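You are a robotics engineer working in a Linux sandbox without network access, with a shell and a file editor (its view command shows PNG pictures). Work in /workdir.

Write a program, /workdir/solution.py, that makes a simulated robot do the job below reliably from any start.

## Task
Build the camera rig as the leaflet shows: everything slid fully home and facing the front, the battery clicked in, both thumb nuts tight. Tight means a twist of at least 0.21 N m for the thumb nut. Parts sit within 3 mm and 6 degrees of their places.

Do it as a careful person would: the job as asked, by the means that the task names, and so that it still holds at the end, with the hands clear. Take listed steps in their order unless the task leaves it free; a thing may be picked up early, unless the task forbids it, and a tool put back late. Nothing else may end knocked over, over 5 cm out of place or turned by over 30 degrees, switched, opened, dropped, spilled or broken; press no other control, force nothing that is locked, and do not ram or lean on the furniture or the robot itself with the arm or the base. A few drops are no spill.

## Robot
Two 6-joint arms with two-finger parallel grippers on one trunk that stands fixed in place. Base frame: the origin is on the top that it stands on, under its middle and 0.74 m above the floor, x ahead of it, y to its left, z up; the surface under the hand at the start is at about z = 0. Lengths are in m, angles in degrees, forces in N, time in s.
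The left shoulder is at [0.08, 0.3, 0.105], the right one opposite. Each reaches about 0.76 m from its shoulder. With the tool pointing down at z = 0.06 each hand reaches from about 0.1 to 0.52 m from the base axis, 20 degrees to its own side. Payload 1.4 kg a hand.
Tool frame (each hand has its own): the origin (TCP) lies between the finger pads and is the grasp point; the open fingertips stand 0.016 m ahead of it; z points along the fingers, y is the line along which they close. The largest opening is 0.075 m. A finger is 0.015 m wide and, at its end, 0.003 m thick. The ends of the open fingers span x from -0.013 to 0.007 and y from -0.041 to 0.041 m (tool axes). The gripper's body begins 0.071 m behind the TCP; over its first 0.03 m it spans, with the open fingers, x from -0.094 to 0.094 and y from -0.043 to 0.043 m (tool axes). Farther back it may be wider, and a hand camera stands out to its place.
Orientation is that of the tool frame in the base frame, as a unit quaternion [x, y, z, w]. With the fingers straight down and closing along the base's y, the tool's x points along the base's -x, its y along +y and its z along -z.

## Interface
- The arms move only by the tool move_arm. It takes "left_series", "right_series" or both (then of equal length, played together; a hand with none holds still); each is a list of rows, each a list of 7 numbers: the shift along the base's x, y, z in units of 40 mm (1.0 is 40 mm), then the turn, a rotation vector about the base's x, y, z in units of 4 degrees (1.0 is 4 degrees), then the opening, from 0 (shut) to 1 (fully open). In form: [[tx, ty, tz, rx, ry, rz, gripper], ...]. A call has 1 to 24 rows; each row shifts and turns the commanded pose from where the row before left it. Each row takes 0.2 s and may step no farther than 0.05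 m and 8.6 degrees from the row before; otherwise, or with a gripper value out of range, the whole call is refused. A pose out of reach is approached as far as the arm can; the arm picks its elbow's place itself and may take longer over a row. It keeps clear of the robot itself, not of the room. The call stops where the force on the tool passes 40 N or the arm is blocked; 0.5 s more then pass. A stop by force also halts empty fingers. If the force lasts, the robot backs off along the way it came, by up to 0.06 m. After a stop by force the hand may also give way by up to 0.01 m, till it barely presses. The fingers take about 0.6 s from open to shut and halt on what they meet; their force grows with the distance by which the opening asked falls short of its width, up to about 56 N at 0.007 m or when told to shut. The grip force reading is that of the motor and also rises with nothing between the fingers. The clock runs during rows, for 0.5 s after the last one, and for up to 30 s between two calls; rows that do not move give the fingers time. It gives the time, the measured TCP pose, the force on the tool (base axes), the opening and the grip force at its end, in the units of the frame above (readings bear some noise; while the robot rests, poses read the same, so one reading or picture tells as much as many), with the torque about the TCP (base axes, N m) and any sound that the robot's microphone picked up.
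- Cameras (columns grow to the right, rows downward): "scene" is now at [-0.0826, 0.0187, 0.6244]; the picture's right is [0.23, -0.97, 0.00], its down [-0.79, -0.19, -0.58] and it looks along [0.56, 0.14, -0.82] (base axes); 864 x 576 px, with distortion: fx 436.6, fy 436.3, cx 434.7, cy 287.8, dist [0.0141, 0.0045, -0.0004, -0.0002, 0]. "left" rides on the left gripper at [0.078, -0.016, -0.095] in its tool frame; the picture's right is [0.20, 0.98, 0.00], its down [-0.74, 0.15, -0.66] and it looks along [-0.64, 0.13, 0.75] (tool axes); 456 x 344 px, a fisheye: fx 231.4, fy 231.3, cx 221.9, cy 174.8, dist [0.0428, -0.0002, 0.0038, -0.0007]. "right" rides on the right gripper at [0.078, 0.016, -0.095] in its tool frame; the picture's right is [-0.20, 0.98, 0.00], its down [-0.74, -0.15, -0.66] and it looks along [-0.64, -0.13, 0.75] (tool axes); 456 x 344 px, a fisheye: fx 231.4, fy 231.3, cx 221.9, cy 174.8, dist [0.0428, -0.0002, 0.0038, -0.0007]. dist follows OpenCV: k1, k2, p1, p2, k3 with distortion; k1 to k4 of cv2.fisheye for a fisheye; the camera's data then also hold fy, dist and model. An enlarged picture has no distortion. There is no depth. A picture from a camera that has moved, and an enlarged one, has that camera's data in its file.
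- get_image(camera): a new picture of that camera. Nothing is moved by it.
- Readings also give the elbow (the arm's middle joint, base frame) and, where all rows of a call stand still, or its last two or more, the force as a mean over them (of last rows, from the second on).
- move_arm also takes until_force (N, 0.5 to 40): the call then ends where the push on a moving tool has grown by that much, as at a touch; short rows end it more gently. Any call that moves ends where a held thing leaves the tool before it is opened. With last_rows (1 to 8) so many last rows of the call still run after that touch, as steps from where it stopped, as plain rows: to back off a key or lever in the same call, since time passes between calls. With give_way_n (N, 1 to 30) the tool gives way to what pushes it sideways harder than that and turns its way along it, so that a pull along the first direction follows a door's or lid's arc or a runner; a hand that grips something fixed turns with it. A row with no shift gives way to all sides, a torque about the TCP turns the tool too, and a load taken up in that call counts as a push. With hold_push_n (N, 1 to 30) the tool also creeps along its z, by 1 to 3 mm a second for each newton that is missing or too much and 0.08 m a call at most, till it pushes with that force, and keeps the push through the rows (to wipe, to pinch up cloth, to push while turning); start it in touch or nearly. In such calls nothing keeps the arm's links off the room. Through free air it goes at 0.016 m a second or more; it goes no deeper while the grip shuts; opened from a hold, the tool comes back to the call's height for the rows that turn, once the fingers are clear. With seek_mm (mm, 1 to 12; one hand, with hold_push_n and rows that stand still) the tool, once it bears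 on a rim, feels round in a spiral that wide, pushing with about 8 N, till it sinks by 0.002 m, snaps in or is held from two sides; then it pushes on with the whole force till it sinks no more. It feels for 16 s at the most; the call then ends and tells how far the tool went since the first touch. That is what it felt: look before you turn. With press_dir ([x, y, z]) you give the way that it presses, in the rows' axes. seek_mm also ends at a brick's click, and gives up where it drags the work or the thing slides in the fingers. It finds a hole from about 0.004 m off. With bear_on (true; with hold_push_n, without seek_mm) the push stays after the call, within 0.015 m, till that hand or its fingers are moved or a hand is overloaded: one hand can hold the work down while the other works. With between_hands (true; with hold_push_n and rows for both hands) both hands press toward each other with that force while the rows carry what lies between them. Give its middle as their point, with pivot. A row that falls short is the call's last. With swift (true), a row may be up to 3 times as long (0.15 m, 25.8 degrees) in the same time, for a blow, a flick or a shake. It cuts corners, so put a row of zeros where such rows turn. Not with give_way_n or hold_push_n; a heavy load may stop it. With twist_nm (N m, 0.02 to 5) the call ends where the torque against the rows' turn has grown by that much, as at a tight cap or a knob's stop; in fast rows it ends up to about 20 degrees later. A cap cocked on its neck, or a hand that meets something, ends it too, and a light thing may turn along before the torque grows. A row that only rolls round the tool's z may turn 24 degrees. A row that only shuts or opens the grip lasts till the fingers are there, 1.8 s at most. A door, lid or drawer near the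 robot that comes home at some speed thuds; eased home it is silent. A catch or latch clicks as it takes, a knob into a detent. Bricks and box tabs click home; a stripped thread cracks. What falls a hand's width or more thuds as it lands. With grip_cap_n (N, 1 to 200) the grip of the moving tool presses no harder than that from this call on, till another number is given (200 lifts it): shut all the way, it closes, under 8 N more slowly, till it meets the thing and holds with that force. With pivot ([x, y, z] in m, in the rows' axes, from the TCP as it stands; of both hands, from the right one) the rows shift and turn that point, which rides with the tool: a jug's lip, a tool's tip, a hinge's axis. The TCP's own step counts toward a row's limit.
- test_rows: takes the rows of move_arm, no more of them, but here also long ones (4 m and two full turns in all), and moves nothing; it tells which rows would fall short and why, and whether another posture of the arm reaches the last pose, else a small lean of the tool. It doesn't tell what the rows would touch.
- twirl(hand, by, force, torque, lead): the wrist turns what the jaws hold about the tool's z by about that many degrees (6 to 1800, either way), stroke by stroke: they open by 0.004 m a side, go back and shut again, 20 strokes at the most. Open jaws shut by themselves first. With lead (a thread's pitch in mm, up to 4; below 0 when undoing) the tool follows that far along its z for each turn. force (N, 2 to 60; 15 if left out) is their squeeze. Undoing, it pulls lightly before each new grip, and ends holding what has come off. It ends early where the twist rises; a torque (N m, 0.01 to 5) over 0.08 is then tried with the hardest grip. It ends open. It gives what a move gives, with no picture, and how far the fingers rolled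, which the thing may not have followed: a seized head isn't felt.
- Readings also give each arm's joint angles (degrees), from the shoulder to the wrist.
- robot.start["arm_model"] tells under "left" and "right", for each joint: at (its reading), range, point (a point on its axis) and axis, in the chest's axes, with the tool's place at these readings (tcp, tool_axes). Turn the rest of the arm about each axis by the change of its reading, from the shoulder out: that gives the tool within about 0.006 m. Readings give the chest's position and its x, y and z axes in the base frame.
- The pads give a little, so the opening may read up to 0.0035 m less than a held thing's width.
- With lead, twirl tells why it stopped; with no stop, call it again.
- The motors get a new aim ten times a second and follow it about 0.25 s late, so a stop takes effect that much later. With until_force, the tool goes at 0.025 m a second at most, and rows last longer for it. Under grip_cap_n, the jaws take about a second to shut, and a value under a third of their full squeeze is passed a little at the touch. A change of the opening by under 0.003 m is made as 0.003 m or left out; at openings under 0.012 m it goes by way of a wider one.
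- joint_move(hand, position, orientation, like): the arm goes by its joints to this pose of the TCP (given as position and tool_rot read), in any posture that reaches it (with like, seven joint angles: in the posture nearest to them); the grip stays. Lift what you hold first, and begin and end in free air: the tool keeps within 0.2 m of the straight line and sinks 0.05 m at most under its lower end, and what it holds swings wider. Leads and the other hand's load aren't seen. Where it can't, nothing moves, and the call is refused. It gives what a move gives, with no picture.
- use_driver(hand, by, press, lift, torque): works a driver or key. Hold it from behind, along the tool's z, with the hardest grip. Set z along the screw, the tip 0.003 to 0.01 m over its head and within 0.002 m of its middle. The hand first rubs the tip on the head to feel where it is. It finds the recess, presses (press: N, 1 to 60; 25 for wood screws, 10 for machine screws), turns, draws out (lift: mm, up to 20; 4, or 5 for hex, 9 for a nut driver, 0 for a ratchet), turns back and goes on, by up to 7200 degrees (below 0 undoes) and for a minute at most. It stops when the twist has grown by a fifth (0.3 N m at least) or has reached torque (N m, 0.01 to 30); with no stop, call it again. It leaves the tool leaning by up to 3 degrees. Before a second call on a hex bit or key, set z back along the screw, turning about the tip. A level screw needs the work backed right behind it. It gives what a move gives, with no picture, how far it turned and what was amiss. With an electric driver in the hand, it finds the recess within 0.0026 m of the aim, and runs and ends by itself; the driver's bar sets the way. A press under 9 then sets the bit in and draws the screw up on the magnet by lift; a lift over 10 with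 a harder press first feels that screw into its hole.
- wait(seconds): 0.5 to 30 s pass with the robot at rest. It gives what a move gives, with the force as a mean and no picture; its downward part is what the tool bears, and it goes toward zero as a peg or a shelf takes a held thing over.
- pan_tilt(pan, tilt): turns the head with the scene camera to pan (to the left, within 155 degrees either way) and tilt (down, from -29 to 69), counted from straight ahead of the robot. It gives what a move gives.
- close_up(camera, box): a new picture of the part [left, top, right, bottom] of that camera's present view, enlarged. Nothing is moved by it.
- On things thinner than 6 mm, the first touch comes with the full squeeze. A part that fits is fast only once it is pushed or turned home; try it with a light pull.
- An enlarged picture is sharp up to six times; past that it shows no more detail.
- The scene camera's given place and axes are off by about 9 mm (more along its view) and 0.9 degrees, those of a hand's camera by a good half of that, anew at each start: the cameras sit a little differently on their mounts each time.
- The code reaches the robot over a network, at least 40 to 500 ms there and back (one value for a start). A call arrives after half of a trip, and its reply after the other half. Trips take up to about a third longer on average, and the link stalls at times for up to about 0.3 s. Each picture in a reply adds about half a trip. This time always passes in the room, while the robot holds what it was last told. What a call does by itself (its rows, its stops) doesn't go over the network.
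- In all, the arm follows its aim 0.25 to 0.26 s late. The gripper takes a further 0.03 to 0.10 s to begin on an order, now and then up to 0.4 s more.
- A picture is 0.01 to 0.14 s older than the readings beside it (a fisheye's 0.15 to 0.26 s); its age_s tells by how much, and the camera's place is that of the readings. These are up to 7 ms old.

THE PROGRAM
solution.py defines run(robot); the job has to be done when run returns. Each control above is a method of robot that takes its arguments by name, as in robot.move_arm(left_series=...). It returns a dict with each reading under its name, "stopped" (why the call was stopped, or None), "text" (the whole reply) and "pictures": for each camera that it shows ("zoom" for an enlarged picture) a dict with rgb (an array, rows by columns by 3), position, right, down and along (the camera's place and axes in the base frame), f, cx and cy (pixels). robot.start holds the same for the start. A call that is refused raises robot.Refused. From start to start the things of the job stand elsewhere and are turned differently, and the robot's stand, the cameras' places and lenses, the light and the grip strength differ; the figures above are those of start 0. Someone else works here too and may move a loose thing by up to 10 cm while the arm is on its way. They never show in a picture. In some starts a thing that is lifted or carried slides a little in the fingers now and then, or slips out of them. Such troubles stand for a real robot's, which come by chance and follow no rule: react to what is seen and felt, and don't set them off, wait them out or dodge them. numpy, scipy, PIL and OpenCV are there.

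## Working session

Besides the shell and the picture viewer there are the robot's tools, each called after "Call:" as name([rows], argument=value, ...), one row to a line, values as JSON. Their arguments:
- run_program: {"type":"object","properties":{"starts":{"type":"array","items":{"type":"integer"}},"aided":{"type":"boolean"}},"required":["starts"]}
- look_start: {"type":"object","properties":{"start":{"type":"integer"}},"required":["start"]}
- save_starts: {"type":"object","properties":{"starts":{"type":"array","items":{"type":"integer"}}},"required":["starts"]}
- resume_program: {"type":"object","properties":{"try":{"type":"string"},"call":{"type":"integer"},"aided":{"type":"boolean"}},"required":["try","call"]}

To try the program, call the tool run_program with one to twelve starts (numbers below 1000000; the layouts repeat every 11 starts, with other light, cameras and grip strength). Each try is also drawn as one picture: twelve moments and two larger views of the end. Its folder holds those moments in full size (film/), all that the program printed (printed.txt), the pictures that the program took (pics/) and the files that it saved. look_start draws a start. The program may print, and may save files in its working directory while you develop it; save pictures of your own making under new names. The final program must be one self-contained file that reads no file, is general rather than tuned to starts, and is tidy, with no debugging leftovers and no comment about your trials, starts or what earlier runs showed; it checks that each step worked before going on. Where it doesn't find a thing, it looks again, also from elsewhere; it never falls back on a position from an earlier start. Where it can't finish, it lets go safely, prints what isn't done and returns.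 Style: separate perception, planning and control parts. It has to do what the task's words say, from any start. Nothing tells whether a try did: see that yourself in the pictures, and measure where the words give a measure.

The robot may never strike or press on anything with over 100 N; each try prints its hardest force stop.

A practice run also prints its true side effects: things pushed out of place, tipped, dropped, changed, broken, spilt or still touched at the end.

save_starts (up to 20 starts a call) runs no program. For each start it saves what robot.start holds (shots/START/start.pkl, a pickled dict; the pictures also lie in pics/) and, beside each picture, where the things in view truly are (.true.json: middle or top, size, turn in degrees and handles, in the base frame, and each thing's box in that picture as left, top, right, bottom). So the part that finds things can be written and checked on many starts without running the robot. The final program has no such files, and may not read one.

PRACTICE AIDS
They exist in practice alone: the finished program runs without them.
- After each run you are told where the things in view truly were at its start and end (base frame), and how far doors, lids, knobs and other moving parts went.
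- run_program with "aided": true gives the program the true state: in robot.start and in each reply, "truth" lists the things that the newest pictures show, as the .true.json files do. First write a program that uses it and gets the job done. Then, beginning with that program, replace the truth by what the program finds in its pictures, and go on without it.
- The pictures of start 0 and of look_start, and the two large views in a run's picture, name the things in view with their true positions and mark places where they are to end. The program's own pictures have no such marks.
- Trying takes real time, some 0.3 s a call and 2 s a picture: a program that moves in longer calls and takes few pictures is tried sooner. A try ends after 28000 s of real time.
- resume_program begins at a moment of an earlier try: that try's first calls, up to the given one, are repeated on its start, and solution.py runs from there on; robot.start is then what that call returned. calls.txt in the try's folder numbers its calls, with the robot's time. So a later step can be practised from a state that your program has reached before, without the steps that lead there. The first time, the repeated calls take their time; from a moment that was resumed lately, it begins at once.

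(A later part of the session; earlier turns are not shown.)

View /workdir/out/a.png

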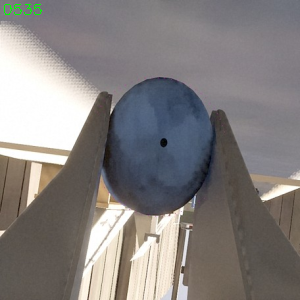

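```bash
cd /workdir; wc -l src/*.py dev/*.py; cat src/a_geometry.py src/b_solids.py
```

```text
   195 src/a_geometry.py
   234 src/b_solids.py
   115 src/c_models.py
   239 src/d_vision.py
   196 src/e_belief.py
   206 src/f_world.py
   141 src/g_paths.py
   349 src/h_grasps.py
   190 src/i_control.py
   173 src/j_skills.py
    22 dev/a1.py
    32 dev/a2.py
    10 dev/a3.py
     9 dev/a4.py
    12 dev/a5.py
    13 dev/a6.py
     8 dev/a7.py
    15 dev/a8.py
    28 dev/b1.py
    23 dev/b2.py
    25 dev/b3.py
    15 dev/b4.py
     8 dev/build.py
    20 dev/cal1.py
    13 dev/data.py
    12 dev/e1.py
    25 dev/env.py
    26 dev/exp1.py
    13 dev/exp2.py
    27 dev/exp3.py
    32 dev/exp4.py
    19 dev/exp5.py
    16 dev/exp6.py
    15 dev/g1.py
    75 dev/hooks.py
    17 dev/k0.py
    14 dev/k1.py
    10 dev/k2.py
    18 dev/leaf.py
    16 dev/m1.py
    21 dev/m2.py
    24 dev/m3.py
    40 dev/m4.py
    49 dev/m5.py
    64 dev/m6.py
    65 dev/m7.py
    32 dev/m8.py
    27 dev/mini.py
    44 dev/mini2.py
    20 dev/nut_head.py
    20 dev/obs.py
    12 dev/ov.py
    31 dev/p1.py
    28 dev/p2.py
    10 dev/q.py
    15 dev/rect.py
    16 dev/s1.py
    13 dev/s2.py
    16 dev/sh.py
    84 dev/shapes.py
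     7 dev/show.py
    20 dev/stitch.py
     9 dev/t1.py
    13 dev/t2.py
    43 dev/tune.py
     8 dev/v1.py
     9 dev/v2.py
    22 dev/v3.py
    14 dev/v4.py
    12 dev/v5.py
    64 dev/v6.py
    17 dev/v7.py
  3495 total
"""Builds the camera rig of the leaflet with a two-armed robot."""
import itertools
import math
from typing import NamedTuple

import cv2
import numpy as np
from scipy import ndimage, optimize
from scipy.spatial import ConvexHull
from scipy.spatial.transform import Rotation

# =====================================================================================
# Geometry and kinematics
# =====================================================================================

MM = 1e-3
DEG = math.pi / 180
X, Y, Z = np.eye(3)
HANDS = ("left", "right")


def unit(v):
    v = np.asarray(v, float)
    return v / (np.linalg.norm(v, axis=-1, keepdims=True) + 1e-12)


def rot(vector):
    """Rotation matrix of a rotation vector."""
    return cv2.Rodrigues(np.asarray(vector, float).reshape(3, 1))[0]


def rotvec(matrix):
    return Rotation.from_matrix(matrix).as_rotvec()


def pose(position=(0, 0, 0), rotation=None):
    T = np.eye(4)
    T[:3, 3] = position
    if rotation is not None:
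        T[:3, :3] = rotation
    return T


def shift(x=0.0, y=0.0, z=0.0):
    return pose((x, y, z))


def turn(axis, angle):
    return pose(rotation=rot(np.asarray(axis, float) * angle))


def flat_pose(x, y, yaw, z=0.0):
    return pose((x, y, z), rot(Z * yaw))


def yaw_of(T):
    return math.atan2(T[1, 0], T[0, 0])


def inv(T):
    return pose(-T[:3, :3].T @ T[:3, 3], T[:3, :3].T)


def apply(T, points):
    return np.asarray(points, float) @ T[:3, :3].T + T[:3, 3]


def twist_pose(twist):
    """Pose of a small motion given as shift and rotation vector."""
    return pose(twist[:3], rot(twist[3:]))


def pose_twist(T):
    return np.concatenate([T[:3, 3], rotvec(T[:3, :3])])


def pose_gap(A, B):
    """Distance and angle between two poses."""
    return np.linalg.norm(A[:3, 3] - B[:3, 3]), np.linalg.norm(rotvec(A[:3, :3].T @ B[:3, :3]))


def blend(A, B, share):
    return pose(A[:3, 3] + share * (B[:3, 3] - A[:3, 3]),
                rot(share * rotvec(B[:3, :3] @ A[:3, :3].T)) @ A[:3, :3])


def wrap(angle):
    return (angle + math.pi) % (2 * math.pi) - math.pi


class Kinematics:
    """One arm. Its joints: swing, shoulder, elbow, wrist pitch, wrist yaw, roll (radians)."""

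    UPPER = 0.264
    FORE = (0.245, 0.060)
    WRIST = 0.074
    TOOL = np.array([0.044, 0.0, 0.1663])
    SHOULDER_OUT = 0.02
    SHOULDER_HEIGHT = 0.105
    LIMB_RADII = np.array([0.05, 0.045, 0.05, 0.04, 0.04, 0.036])

    def __init__(self, hand, model):
        self.sign = -1.0 if hand == "left" else 1.0
        self.base = np.array([model["point"][0][0], model["point"][0][1], 0.0])
        ends = [self.from_reading(end) for end in np.array(model["range"], float).T]
        self.low, self.high = np.minimum(*ends), np.maximum(*ends)

    def from_reading(self, angles):
        a = np.asarray(angles, float)
        return DEG * np.array([self.sign * a[0], a[1], a[3], a[4], self.sign * (90 - a[5]), self.sign * a[6]])

    def to_reading(self, q):
        a = np.asarray(q) / DEG
        return [self.sign * a[0], a[1], 0.0, a[2], a[3], 90 - self.sign * a[4], self.sign * a[5]]

    def chain(self, q):
        """Joint points (..., 6, 3), joint axes (..., 6, 3) and tool pose (..., 4, 4)."""
        q = np.asarray(q, float)
        c, s = np.cos(q[..., 0]), np.sin(q[..., 0])
        out = np.stack([c, s, 0 * c], -1)
        side = np.stack([-s, c, 0 * c], -1)
        up = np.zeros_like(out) + Z

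        def pitched(angle):
            return np.sin(angle)[..., None] * out + np.cos(angle)[..., None] * up

        def mix(angle, a, b):
            return np.cos(angle)[..., None] * a + np.sin(angle)[..., None] * b

        fore = q[..., 1] + q[..., 2]
        hand = fore + q[..., 3]
        base = np.zeros_like(out) + self.base
        shoulder = base + self.SHOULDER_OUT * out + self.SHOULDER_HEIGHT * up
        elbow = shoulder + self.UPPER * pitched(q[..., 1])
        wrist = elbow + self.FORE[0] * pitched(fore) + self.FORE[1] * pitched(fore - math.pi / 2)
        ahead, over = pitched(hand), pitched(hand - math.pi / 2)
        centre = wrist + self.WRIST * ahead
        z = mix(q[..., 4], ahead, side)
        across = mix(q[..., 4], side, -ahead)
        x, y = mix(q[..., 5], -over, across), mix(q[..., 5], across, over)
        T = np.zeros(q.shape[:-1] + (4, 4))
        T[..., :3, 0], T[..., :3, 1], T[..., :3, 2] = x, y, z
        T[..., :3, 3] = centre + self.TOOL[0] * x + self.TOOL[2] * z
        T[..., 3, 3] = 1
        return (np.stack([base, shoulder, elbow, wrist, centre, centre], -2),
                np.stack([up, side, side, side, over, z], -2), T)

    def tool(self, q):
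        return self.chain(q)[2]

    def limbs(self, q):
        """The links as rods: their ends (..., 6, 2, 3). LIMB_RADII holds their radii."""
        points, axes, _ = self.chain(q)
        base, shoulder, elbow, wrist, centre = np.moveaxis(points[..., :5, :], -2, 0)
        length, rise = self.FORE
        across = (rise * (wrist - elbow) + length * np.cross(wrist - elbow, axes[..., 2, :])) / (length ** 2 + rise ** 2)
        crank, housing = elbow + rise * across, centre + 0.06 * axes[..., 4, :]
        ends = (base, shoulder), (shoulder, elbow), (elbow, crank), (crank, wrist), (wrist, housing), (housing, centre)
        return np.stack([np.stack(pair, -2) for pair in ends], -3)

    def jacobian(self, q):
        """Shift of the TCP and turn of the tool, in base axes, per radian of each joint."""
        points, axes, T = self.chain(q)
        return np.vstack([np.cross(axes, T[:3, 3] - points).T, axes.T])

    def solve(self, T):
        """Joint angles for tool poses (..., 4, 4), and how far (radians) they stay inside their ranges."""
        x, z = T[..., :3, 0], T[..., :3, 2]
        centre = T[..., :3, 3] - self.TOOL[0] * x - self.TOOL[2] * z - self.base
        swing = np.arctan2(centre[..., 1], centre[..., 0])
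        out = np.stack([np.cos(swing), np.sin(swing), 0 * swing], -1)
        side = np.stack([-np.sin(swing), np.cos(swing), 0 * swing], -1)
        yaw = np.arcsin(np.clip((z * side).sum(-1), -1, 1))
        hand = (np.arctan2((z * out).sum(-1), z[..., 2]) + math.pi / 4) % (2 * math.pi) - math.pi / 4
        ahead = np.sin(hand)[..., None] * out + np.cos(hand)[..., None] * Z
        over = np.cross(ahead, side)
        roll = np.arctan2((x * np.cross(over, z)).sum(-1), -(x * over).sum(-1))
        wrist = centre - self.WRIST * ahead
        r, h = (wrist * out).sum(-1) - self.SHOULDER_OUT, wrist[..., 2] - self.SHOULDER_HEIGHT
        fore, crank = math.hypot(*self.FORE), math.atan2(self.FORE[1], self.FORE[0])
        cosine = (r * r + h * h - self.UPPER ** 2 - fore ** 2) / (2 * self.UPPER * fore)
        bend = np.arccos(np.clip(cosine, -1, 1))
        shoulder = np.arctan2(r, h) - np.arctan2(fore * np.sin(bend), self.UPPER + fore * np.cos(bend))
        elbow = bend + crank
        q = np.stack([swing, shoulder, elbow, wrap(hand - shoulder - elbow), yaw, roll], -1)
        room = np.minimum(q - self.low, self.high - q).min(-1)
        return q, np.minimum(room, np.where(cosine < 1, bend / 2.5, 1 - cosine))

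    def nearest(self, T, q):
        """Joint angles near q, within their ranges, that reach a pose's place and come closest to its turn."""
        def miss(angles):
            return pose_twist(inv(T) @ self.tool(angles)) * [1, 1, 1, 0.04, 0.04, 0.04]

        low, high = self.low + 2 * DEG, self.high - 2 * DEG
        return optimize.least_squares(miss, np.clip(q, low, high), bounds=(low, high), xtol=1e-4).x


# =====================================================================================
# Solids: the shapes that the parts are modelled from
# =====================================================================================

class Block:
    """The convex hull of some corners (mm), with a colour and rounded edges."""

    def __init__(self, corners, colour, bevel=0.4, drawn=True):
        self.corners = np.asarray(corners, float) * MM
        self.colour, self.bevel, self.drawn = colour, bevel * MM, drawn
        planes = ConvexHull(self.corners).equations
        self.planes = planes[np.unique(planes.round(5) + 0.0, axis=0, return_index=True)[1]]

    def distance(self, points):
        return (points @ self.planes[:, :3].T + self.planes[:, 3]).max(-1)

    def edges(self, step):
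        """Points on the edges with their tangents and the normals of both faces."""
        on = np.abs(self.corners @ self.planes[:, :3].T + self.planes[:, 3]) < 1e-6
        for a, b in itertools.combinations(range(len(self.planes)), 2):
            ends = self.corners[on[:, a] & on[:, b]]
            if len(ends) < 2 or self.planes[a, :3] @ self.planes[b, :3] > 0.95:
                continue
            tangent = unit(np.cross(self.planes[a, :3], self.planes[b, :3]))
            first, last = ends[np.argmin(ends @ tangent)], ends[np.argmax(ends @ tangent)]
            count = max(1, int(np.linalg.norm(last - first) / step + 0.01))
            points = first + ((np.arange(count) + 0.5) / count)[:, None] * (last - first)
            yield points, tangent, self.planes[a, :3], self.planes[b, :3]

    def faces(self, step):
        spans = [np.arange(a, b + step, step) for a, b in zip(self.corners.min(0), self.corners.max(0))]
        grid = np.stack(np.meshgrid(*spans), -1).reshape(-1, 3)
        for plane in self.planes:
            height = grid @ plane[:3] + plane[3]
            points = (grid - height[:, None] * plane[:3])[np.abs(height) < 0.55 * step]
            yield points[self.distance(points) < 1e-6]


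class Drum:
    """A cylinder or tube (mm) between two points on its axis."""

    def __init__(self, start, end, radius, colour, bore=0.0, bevel=0.4, drawn=True):
        self.start, self.end = np.asarray(start, float) * MM, np.asarray(end, float) * MM
        self.radius, self.bore, self.bevel = radius * MM, bore * MM, bevel * MM
        self.colour, self.drawn = colour, drawn
        self.axis, self.length = unit(self.end - self.start), np.linalg.norm(self.end - self.start)
        self.u = unit(np.cross(self.axis, X if abs(self.axis[0]) < 0.9 else Y))
        self.v = np.cross(self.axis, self.u)
        ring = self.ring(12)[0] * self.radius * 1.03
        self.corners = np.vstack([self.start + ring, self.end + ring])

    def ring(self, count):
        angle = (np.arange(count)[:, None] + 0.5) * 2 * math.pi / count
        return np.cos(angle) * self.u + np.sin(angle) * self.v, np.cos(angle) * self.v - np.sin(angle) * self.u

    def distance(self, points):
        along = (points - self.start) @ self.axis
        radial = np.linalg.norm(points - self.start - along[..., None] * self.axis, axis=-1)
        beyond, aside = np.maximum(-along, along - self.length), radial - self.radius
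        return np.where((beyond > 0) & (aside > 0), np.hypot(beyond, aside), np.maximum(beyond, aside))

    def edges(self, step):
        for radius, outward in ((self.radius, 1), (self.bore, -1)):
            if radius > 0:
                normals, tangents = self.ring(max(10, int(2 * math.pi * radius / step)))
                yield self.start + radius * normals, tangents, outward * normals, -self.axis
                yield self.end + radius * normals, tangents, outward * normals, self.axis

    def faces(self, step):
        for along in np.arange(step, self.length, step):
            yield self.start + along * self.axis + self.radius * self.ring(int(7 * self.radius / step) + 3)[0]
        for radius, end in itertools.product(np.arange(self.bore, self.radius, step), (self.start, self.end)):
            yield end + radius * self.ring(int(7 * radius / step) + 1)[0]

    def flanks(self, eye, step):
        """Points on the two straight outlines that the drum shows to an eye, and their normals."""
        toward = eye - self.start
        toward = toward - (toward @ self.axis) * self.axis
        share = self.radius / np.linalg.norm(toward)
        if share >= 1:
            return np.zeros((0, 3)), np.zeros((0, 3))
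        toward = unit(toward)
        sides = share * toward + np.outer([-1, 1], math.sqrt(1 - share ** 2) * np.cross(self.axis, toward))
        count = max(1, int(self.length / step + 0.01))
        line = self.start + ((np.arange(count) + 0.5) / count * self.length)[:, None] * self.axis
        normals = np.repeat(sides, count, 0)
        return np.tile(line, (2, 1)) + self.radius * normals, normals

    def cast(self, eye, rays):
        """Distances to the first hits of rays from one eye, and the normals there."""
        o = eye - self.start
        oa, ra = o @ self.axis, rays @ self.axis
        op, rp = o - oa * self.axis, rays - ra[:, None] * self.axis
        a, b = (rp * rp).sum(1) + 1e-12, rp @ op
        ra = np.where(np.abs(ra) < 1e-9, 1e-9, ra)
        ends = np.stack([-oa / ra, (self.length - oa) / ra])

        def crossing(radius):
            square = b * b - a * (op @ op - radius ** 2)
            root = np.sqrt(np.maximum(square, 0))
            return np.where(square > 0, (-b - root) / a, np.inf), (-b + root) / a

        enter, leave = crossing(self.radius)
        on_end = ends.min(0) > enter
        t, leave = np.maximum(enter, ends.min(0)), np.minimum(leave, ends.max(0))
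        sign = np.ones(len(rays))
        if self.bore > 0:
            hole_in, hole_out = crossing(self.bore)
            inside = (t > hole_in) & (t < hole_out)
            t, on_end, sign = np.where(inside, hole_out, t), on_end & ~inside, np.where(inside, -1, 1)
        hit = (t < leave) & (t > 0)
        radial = sign[:, None] * unit(op + np.where(hit, t, 0)[:, None] * rp)
        return np.where(hit, t, np.inf), np.where(on_end[:, None], -np.sign(ra)[:, None] * self.axis, radial)


def box(x, y, z, colour, bevel=0.4, drawn=True):
    """A block from its spans in mm; a single number stands for plus and minus that much."""
    spans = [(-s, s) if np.isscalar(s) else s for s in (x, y, z)]
    return Block(list(itertools.product(*spans)), colour, bevel, drawn)


def slab(outline, z, colour, bevel=0.4, drawn=True):
    """An upright prism on a convex outline."""
    return Block([(x, y, h) for x, y in outline for h in z], colour, bevel, drawn)


class Model:
    """A rigid thing made of solids."""

    STEP = 1.5 * MM

    def __init__(self, solids):
        self.blocks = [s for s in solids if isinstance(s, Block)]
        self.drums = [s for s in solids if isinstance(s, Drum)]
        self.solids = self.blocks + self.drums
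        self.colours = np.array([s.colour for s in self.solids], float)
        self.corners = np.vstack([s.corners for s in self.solids])
        self.low, self.high = self.corners.min(0), self.corners.max(0)
        self.centre = (self.low + self.high) / 2
        self.radius = np.linalg.norm(self.corners - self.centre, axis=1).max()
        self.planes = np.zeros((max([len(b.planes) for b in self.blocks] + [1]), len(self.blocks), 4), np.float32)
        for i, block in enumerate(self.blocks):
            self.planes[:, i] = np.resize(block.planes, (len(self.planes), 4))
        self._creases, self._skins = None, {}

    def distance(self, points):
        """A lower bound of the distance of points from the model; negative inside."""
        found = [drum.distance(points) for drum in self.drums]
        if self.blocks:
            heights = self.planes[..., :3] @ points.T.astype(np.float32) + self.planes[..., 3:]
            found.append(heights.max(0).min(0))
        return np.maximum(np.min(found, axis=0), self.box_distance(points))

    def box_distance(self, points):
        outside = np.abs(points - self.centre) - (self.high - self.low) / 2
        return np.linalg.norm(np.maximum(outside, 0), axis=-1) + np.minimum(outside.max(-1), 0)

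    def skin(self, step):
        """Points all over the surface, about a step apart, in compact groups of 16."""
        if step not in self._skins:
            points = np.vstack([block.corners for block in self.blocks]
                               + [edge[0] for solid in self.solids for edge in solid.edges(step)]
                               + [face for solid in self.solids for face in solid.faces(step)])
            points = points[self.distance(points) > -0.1 * MM]
            todo, groups = [points[np.unique(np.floor(points / (0.8 * step)), axis=0, return_index=True)[1]]], []
            while todo:
                group = todo.pop()
                if len(group) <= 16:
                    groups.append(np.resize(group, (16, 3)))
                else:
                    order = np.argsort(group[:, np.ptp(group, axis=0).argmax()])
                    todo += np.split(group[order], [16 * ((len(group) + 15) // 32)])
            self._skins[step] = np.array(groups)
        return self._skins[step]

    def creases(self):
        if self._creases is None:
            rows = [np.zeros((0, 13))]
            for solid in self.solids:
                for points, *vectors in solid.edges(self.STEP) if solid.drawn else ():
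                    rows.append(np.hstack([points] + [np.broadcast_to(v, points.shape) for v in vectors]
                                          + [np.full((len(points), 1), solid.bevel)]))
            self._creases = np.vstack(rows)
        return self._creases

    def outline(self, eye):
        """Points where an eye may see an edge: on the sharp shape, on the rounded one, and their tangents."""
        rows = self.creases()
        points, tangents, one, two, bevel = rows[:, :3], rows[:, 3:6], rows[:, 6:9], rows[:, 9:12], rows[:, 12:]
        sight = eye - points
        sees_one, sees_two = (sight * one).sum(1) > 0, (sight * two).sum(1) > 0
        middle = unit(one + two)
        grazing = unit(np.cross(tangents, sight))
        grazing *= np.sign((grazing * middle).sum(1))[:, None]
        core = points - bevel * middle / np.maximum((middle * one).sum(1), 0.5)[:, None]
        rounded = core + bevel * np.where((sees_one & sees_two)[:, None], middle, grazing)
        keep = sees_one | sees_two
        found = [(points[keep], rounded[keep], tangents[keep])]
        for drum in self.drums:
            if drum.drawn:
                flank = drum.flanks(eye, self.STEP)[0]
                found.append((flank, flank, np.broadcast_to(drum.axis, flank.shape)))
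        return [np.vstack(column) for column in zip(*found)]

    def cast(self, eye, rays):
        """First hits of rays from one eye: distances, normals and the solids' numbers."""
        t, normals, which = np.full(len(rays), np.inf), np.zeros((len(rays), 3)), np.zeros(len(rays), int)
        toward = self.centre - eye
        near = np.flatnonzero(toward @ toward - np.maximum(rays @ toward, 0) ** 2 < self.radius ** 2)
        if not len(near):
            return t, normals, which
        rays, every = rays[near], np.arange(len(near))
        if self.blocks:
            slope = self.planes[..., :3] @ rays.T.astype(np.float32)
            slope[np.abs(slope) < 1e-9] = 1e-9
            cross = -(self.planes[..., :3] @ eye + self.planes[..., 3]).astype(np.float32)[..., None] / slope
            entering = np.where(slope < 0, cross, -np.inf)
            enter, leave = entering.max(0), np.where(slope > 0, cross, np.inf).min(0)
            enter[(enter >= leave) | (enter <= 0)] = np.inf
            block = enter.argmin(0)
            t[near], which[near] = enter[block, every], block
            normals[near] = self.planes[entering[:, block, every].argmax(0), block, :3]
        for i, drum in enumerate(self.drums):
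            toward = (drum.start + drum.end) / 2 - eye
            close = toward @ toward - (rays @ toward) ** 2 < drum.radius ** 2 + drum.length ** 2 / 4
            if close.any():
                hit, normal = drum.cast(eye, rays[close])
                first = hit < t[near[close]] + 1e-5
                index = near[close][first & np.isfinite(hit)]
                first &= np.isfinite(hit)
                t[index], normals[index], which[index] = hit[first], normal[first], len(self.blocks) + i
        return t, normals, which
```

```bash
cd /workdir; cat src/c_models.py
```

```text
# =====================================================================================
# The things of the job. Lengths in mm; x is to the right, -y the front, z = 0 the foot
# =====================================================================================

TABLE_COLOUR = (205, 200, 200)
DARK, SLATE, GREY, WHITE = (62, 62, 64), (100, 100, 104), (175, 172, 175), (215, 215, 220)
RED, GREEN, BLUE, ORANGE = (215, 70, 62), (75, 190, 110), (105, 150, 210), (235, 160, 65)
WOOD, BRASS, PINE, STEEL = (190, 115, 65), (185, 145, 45), (205, 155, 95), (120, 117, 115)
SIDES = (-1, 1)


def span(side, a, b):
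    return sorted((side * a, side * b))


def shoe(x, z, half, gap, slot, front, stop, back, height, lip):
    """A red slide-in shoe that is open to the front."""
    solids = [box((x - half, x + half), (stop, back), (z, z + height), RED)]
    for side in SIDES:
        rail = ((half, front), (half, stop), (gap, stop), (gap, front + 3.5), (gap + 3.5, front))
        solids += [slab([(x + side * a, b) for a, b in rail], (z + lip, z + height), RED),
                   box(sorted((x + side * slot, x + side * half)), (front, stop), (z, z + lip), RED)]
    return solids


def shoe_foot(y):
    """The foot and locking wheel under the light and the microphone."""
    outline = [(i * a, y + j * b) for a, b in ((10, 8.5), (8, 10.5)) for i in SIDES for j in SIDES]
    return [slab(outline, (0, 3.3), GREY, 0.3), Drum((0, y, 3.3), (0, y, 9), 5.5, DARK, drawn=False),
            Drum((0, y, 9), (0, y, 14), 11, DARK, drawn=False)]


def make_models():
    """Each thing's shape; the undrawn solids hide and collide but give no edges."""
    stand = [box(90, 65, (0, 11.5), DARK, 1.5), box(125, (-15.5, 32.1), (31, 40), GREY, 0.7),
             box(28.2, (-63.3, -15.5), (31, 40), GREY, 0.7), Drum((0, 5, 11), (0, 5, 31), 16, DARK, drawn=False),
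             *shoe(0, 40, 27.6, 15.7, 20.5, -16.5, 27.2, 32.1, 8.2, 4.5),
             *[Drum((side * 105, 5, 40), (side * 105, 5, 164), 4, GREY, bevel=0.7) for side in SIDES]]
    bar = [box(125, (-5, 27), (0, 12), GREY, 0.5)]
    for side in SIDES:
        bar += [box(span(side, 29.5, 60.5), (-27, -5), (0, 12), GREY, 0.5),
                Drum((side * 105, 11, -0.02), (side * 105, 11, 12.02), 4.7, STEEL, bevel=0),
                *shoe(side * 45, 12, 15.5, 6.7, 11.5, 0, 22.3, 26.2, 6.2, 4)]
    camera = [box(50, (-4, 36), (10, 42), DARK, 1), box((-50, 10.5), (-4, 36), (42, 69.5), WHITE, 1),
              box((45.1, 50), (-4, 36), (42, 69.5), WHITE, 0.5), box((10.5, 45.1), (-4, 7.6), (42, 69.5), WHITE, 0.5),
              box((10.5, 45.1), (24.3, 36), (42, 69.5), WHITE, 0.5), box(35.5, (36, 36.6), (16, 59.7), DARK, 0),
              Drum((0, -39, 39.5), (0, -22, 39.5), 20, SLATE, bevel=1),
              Drum((0, -22, 39.5), (0, -4, 39.5), 22.1, DARK, bevel=1),
              Drum((-16.3, 22.4, 69.5), (-16.3, 22.4, 71), 9, DARK), Drum((-36.2, 9.7, 69.5), (-36.2, 9.7, 71.3), 4.5, RED),
              box(19.2, (-6, 38), (0, 4.2), DARK, 0.5), box(14, (-4, 36), (4.2, 10), DARK, drawn=False)]
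    hood = [*[box(span(side, 24.7, 28), 15, (0, 50), DARK) for side in SIDES],
            box(24.7, 15, (0, 3.3), DARK), box(24.7, 15, (46.7, 50), DARK),
            Drum((0, -1.2, 25), (0, 14.5, 25), 23.5, DARK, bore=20.2)]
    light = [box(29, (-4.8, 13.5), (16, 59.6), DARK, 1.5), box(23, (-5.1, -4.8), (21, 57), (225, 215, 180), 0),
             box(29, (-13.5, -4.8), (16, 20.3), DARK), *shoe_foot(1.7)]
    for side in SIDES:
        light += [box(span(side, 25.4, 29), (-13.5, -4.8), (20.3, 59), DARK),
                  box(span(side, 21, 25.4), (-13.5, -9.6), (20.3, 59), DARK)]
    microphone = [Drum((0, -42, 34), (0, -1.7, 34), 9.1, GREY, bevel=1), Drum((0, -1.7, 34), (0, 14.5, 34), 13.5, RED, bevel=1),
                  Drum((0, 14.5, 34), (0, 42, 34), 10.2, SLATE, bevel=1), box(5, (1, 11), (14, 22), RED, drawn=False),
                  *shoe_foot(5.8)]
    holder = [box(36, 20, (0, 4.2), PINE, 0.7)]
    for side in SIDES:
        holder += [box(36, span(side, 2.6, 12), (4.2, 22), PINE, 0.7), box(span(side, 26, 36), 2.6, (4.2, 22), PINE, 0.7)]
    plates = []
    for side in SIDES:
        outline = ((-35, 300), (35, 300), (35, 205.3), (30, 200.3), (-30, 200.3), (-35, 205.3))
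        plates += [slab([(60 + x, side * y) for x, y in outline], (-1, 0.1), STEEL, 0),
                   Drum((60, side * 300, 0), (60, side * 300, 160), 46, STEEL, drawn=False),
                   *[Drum((x, side * y, -1), (x, side * y, 0.11), 2.8, TABLE_COLOUR, bevel=0)
                     for x in (40, 80) for y in (210, 250)]]
    board = [(x, y + 0.81 * back, z - 0.59 * back) for x in (-210, 210) for y, z in ((-96.5, 140), (96.5, 405)) for back in (0, 4)]
    easel = [Block(board, WHITE, 0), box(220, (-110, 110), (122, 138), PINE, 1),
             *[box(span(side, 200, 215), (-100, 110), (0, 122), PINE, 1) for side in SIDES],
             Block([(x, y, z) for x in (-210, 210) for y, z in ((-92, 138), (100, 400), (110, 138))], GREY, drawn=False)]
    shapes = dict(
        stand=stand, bar=bar, camera=camera, hood=hood, light=light, microphone=microphone, holder=holder,
        plates=plates, easel=easel,
        windshield=[Drum((0, -18, 15.5), (0, 26, 15.5), 15.7, BLUE, bore=9.5, bevel=1.5),
                    Drum((0, -26, 15.5), (0, -18, 15.5), 12, BLUE, bevel=4, drawn=False)],
        filter=[box(25, 2.1, (0, 44), ORANGE), box(13, 2.1, (44, 58), ORANGE, 0.7)],
        battery=[box(17, 8, (0, 28.6), DARK, 0.7), box(17, 8, (28.6, 43), GREEN, 1.2)],
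        grip=[Drum((0, 0, 0), (0, 0, 95), 14.5, WOOD, bore=4.8, bevel=1.4)],
        nut=[Drum((0, 0, 6), (0, 0, 15), 14.2, BRASS, bore=4, bevel=1.2), Drum((0, 0, 0), (0, 0, 6), 8.5, BRASS, bore=4)])
    return {name: Model(solids) for name, solids in shapes.items()}


def make_finger(side):
    """A finger in the tool's axes; its tip touches the plane y = 0."""
    def section(z, back, thick):
        front, inner = 7 + 1.5 * (16 - z) / 66, -0.2 + 2.6 * (16 - z) / 66
        return [(x, side * y, z) for x in (front, back) for y in (inner, thick)]

    tip, bend, kink = section(16, -3.5, 3.1), section(2, -18.1, 5.4), section(-11, -28.2, 7.5)
    middle, root, plate = section(-35, -46.9, 17.3), section(-50, -62, 23.4), section(-70, -96, 24)
    return Model([Block(tip + bend + kink, STEEL, 0), Block(kink + middle, STEEL, 0),
                  Block(middle + root, STEEL, drawn=False), Block(section(-50, -96, 24) + plate, STEEL, drawn=False)])


def make_palm(hand):
    """The gripper's body and its camera, in the tool's axes."""
    y = -17 if hand == "left" else 17
    return Model([box((-96, 7), 43, (-91, -62), STEEL, drawn=False), box((-96, -70), 16, (-116, -88), STEEL, drawn=False),
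                  Drum((-44, 0, -88), (-44, 0, -196), 30, STEEL, drawn=False),
                  Drum((-20, y / 2, -120), (80, y, -108), 7, STEEL, drawn=False),
                  Drum((85, y - 15, -106), (85, y + 15, -106), 17, STEEL, drawn=False)])


MODELS = make_models()
FINGERS = [make_finger(side) for side in SIDES]
PALMS = {hand: make_palm(hand) for hand in HANDS}
POLE = Model([Drum((0, 0, 0), (0, 0, 45), 52, STEEL, drawn=False), Drum((0, 0, 0), (0, 0, 560), 28, STEEL, drawn=False)])
MOUNTS = [Model([box((20, 100), span(side, 193, 407), (0, 66), STEEL, drawn=False)]) for side in SIDES]
```

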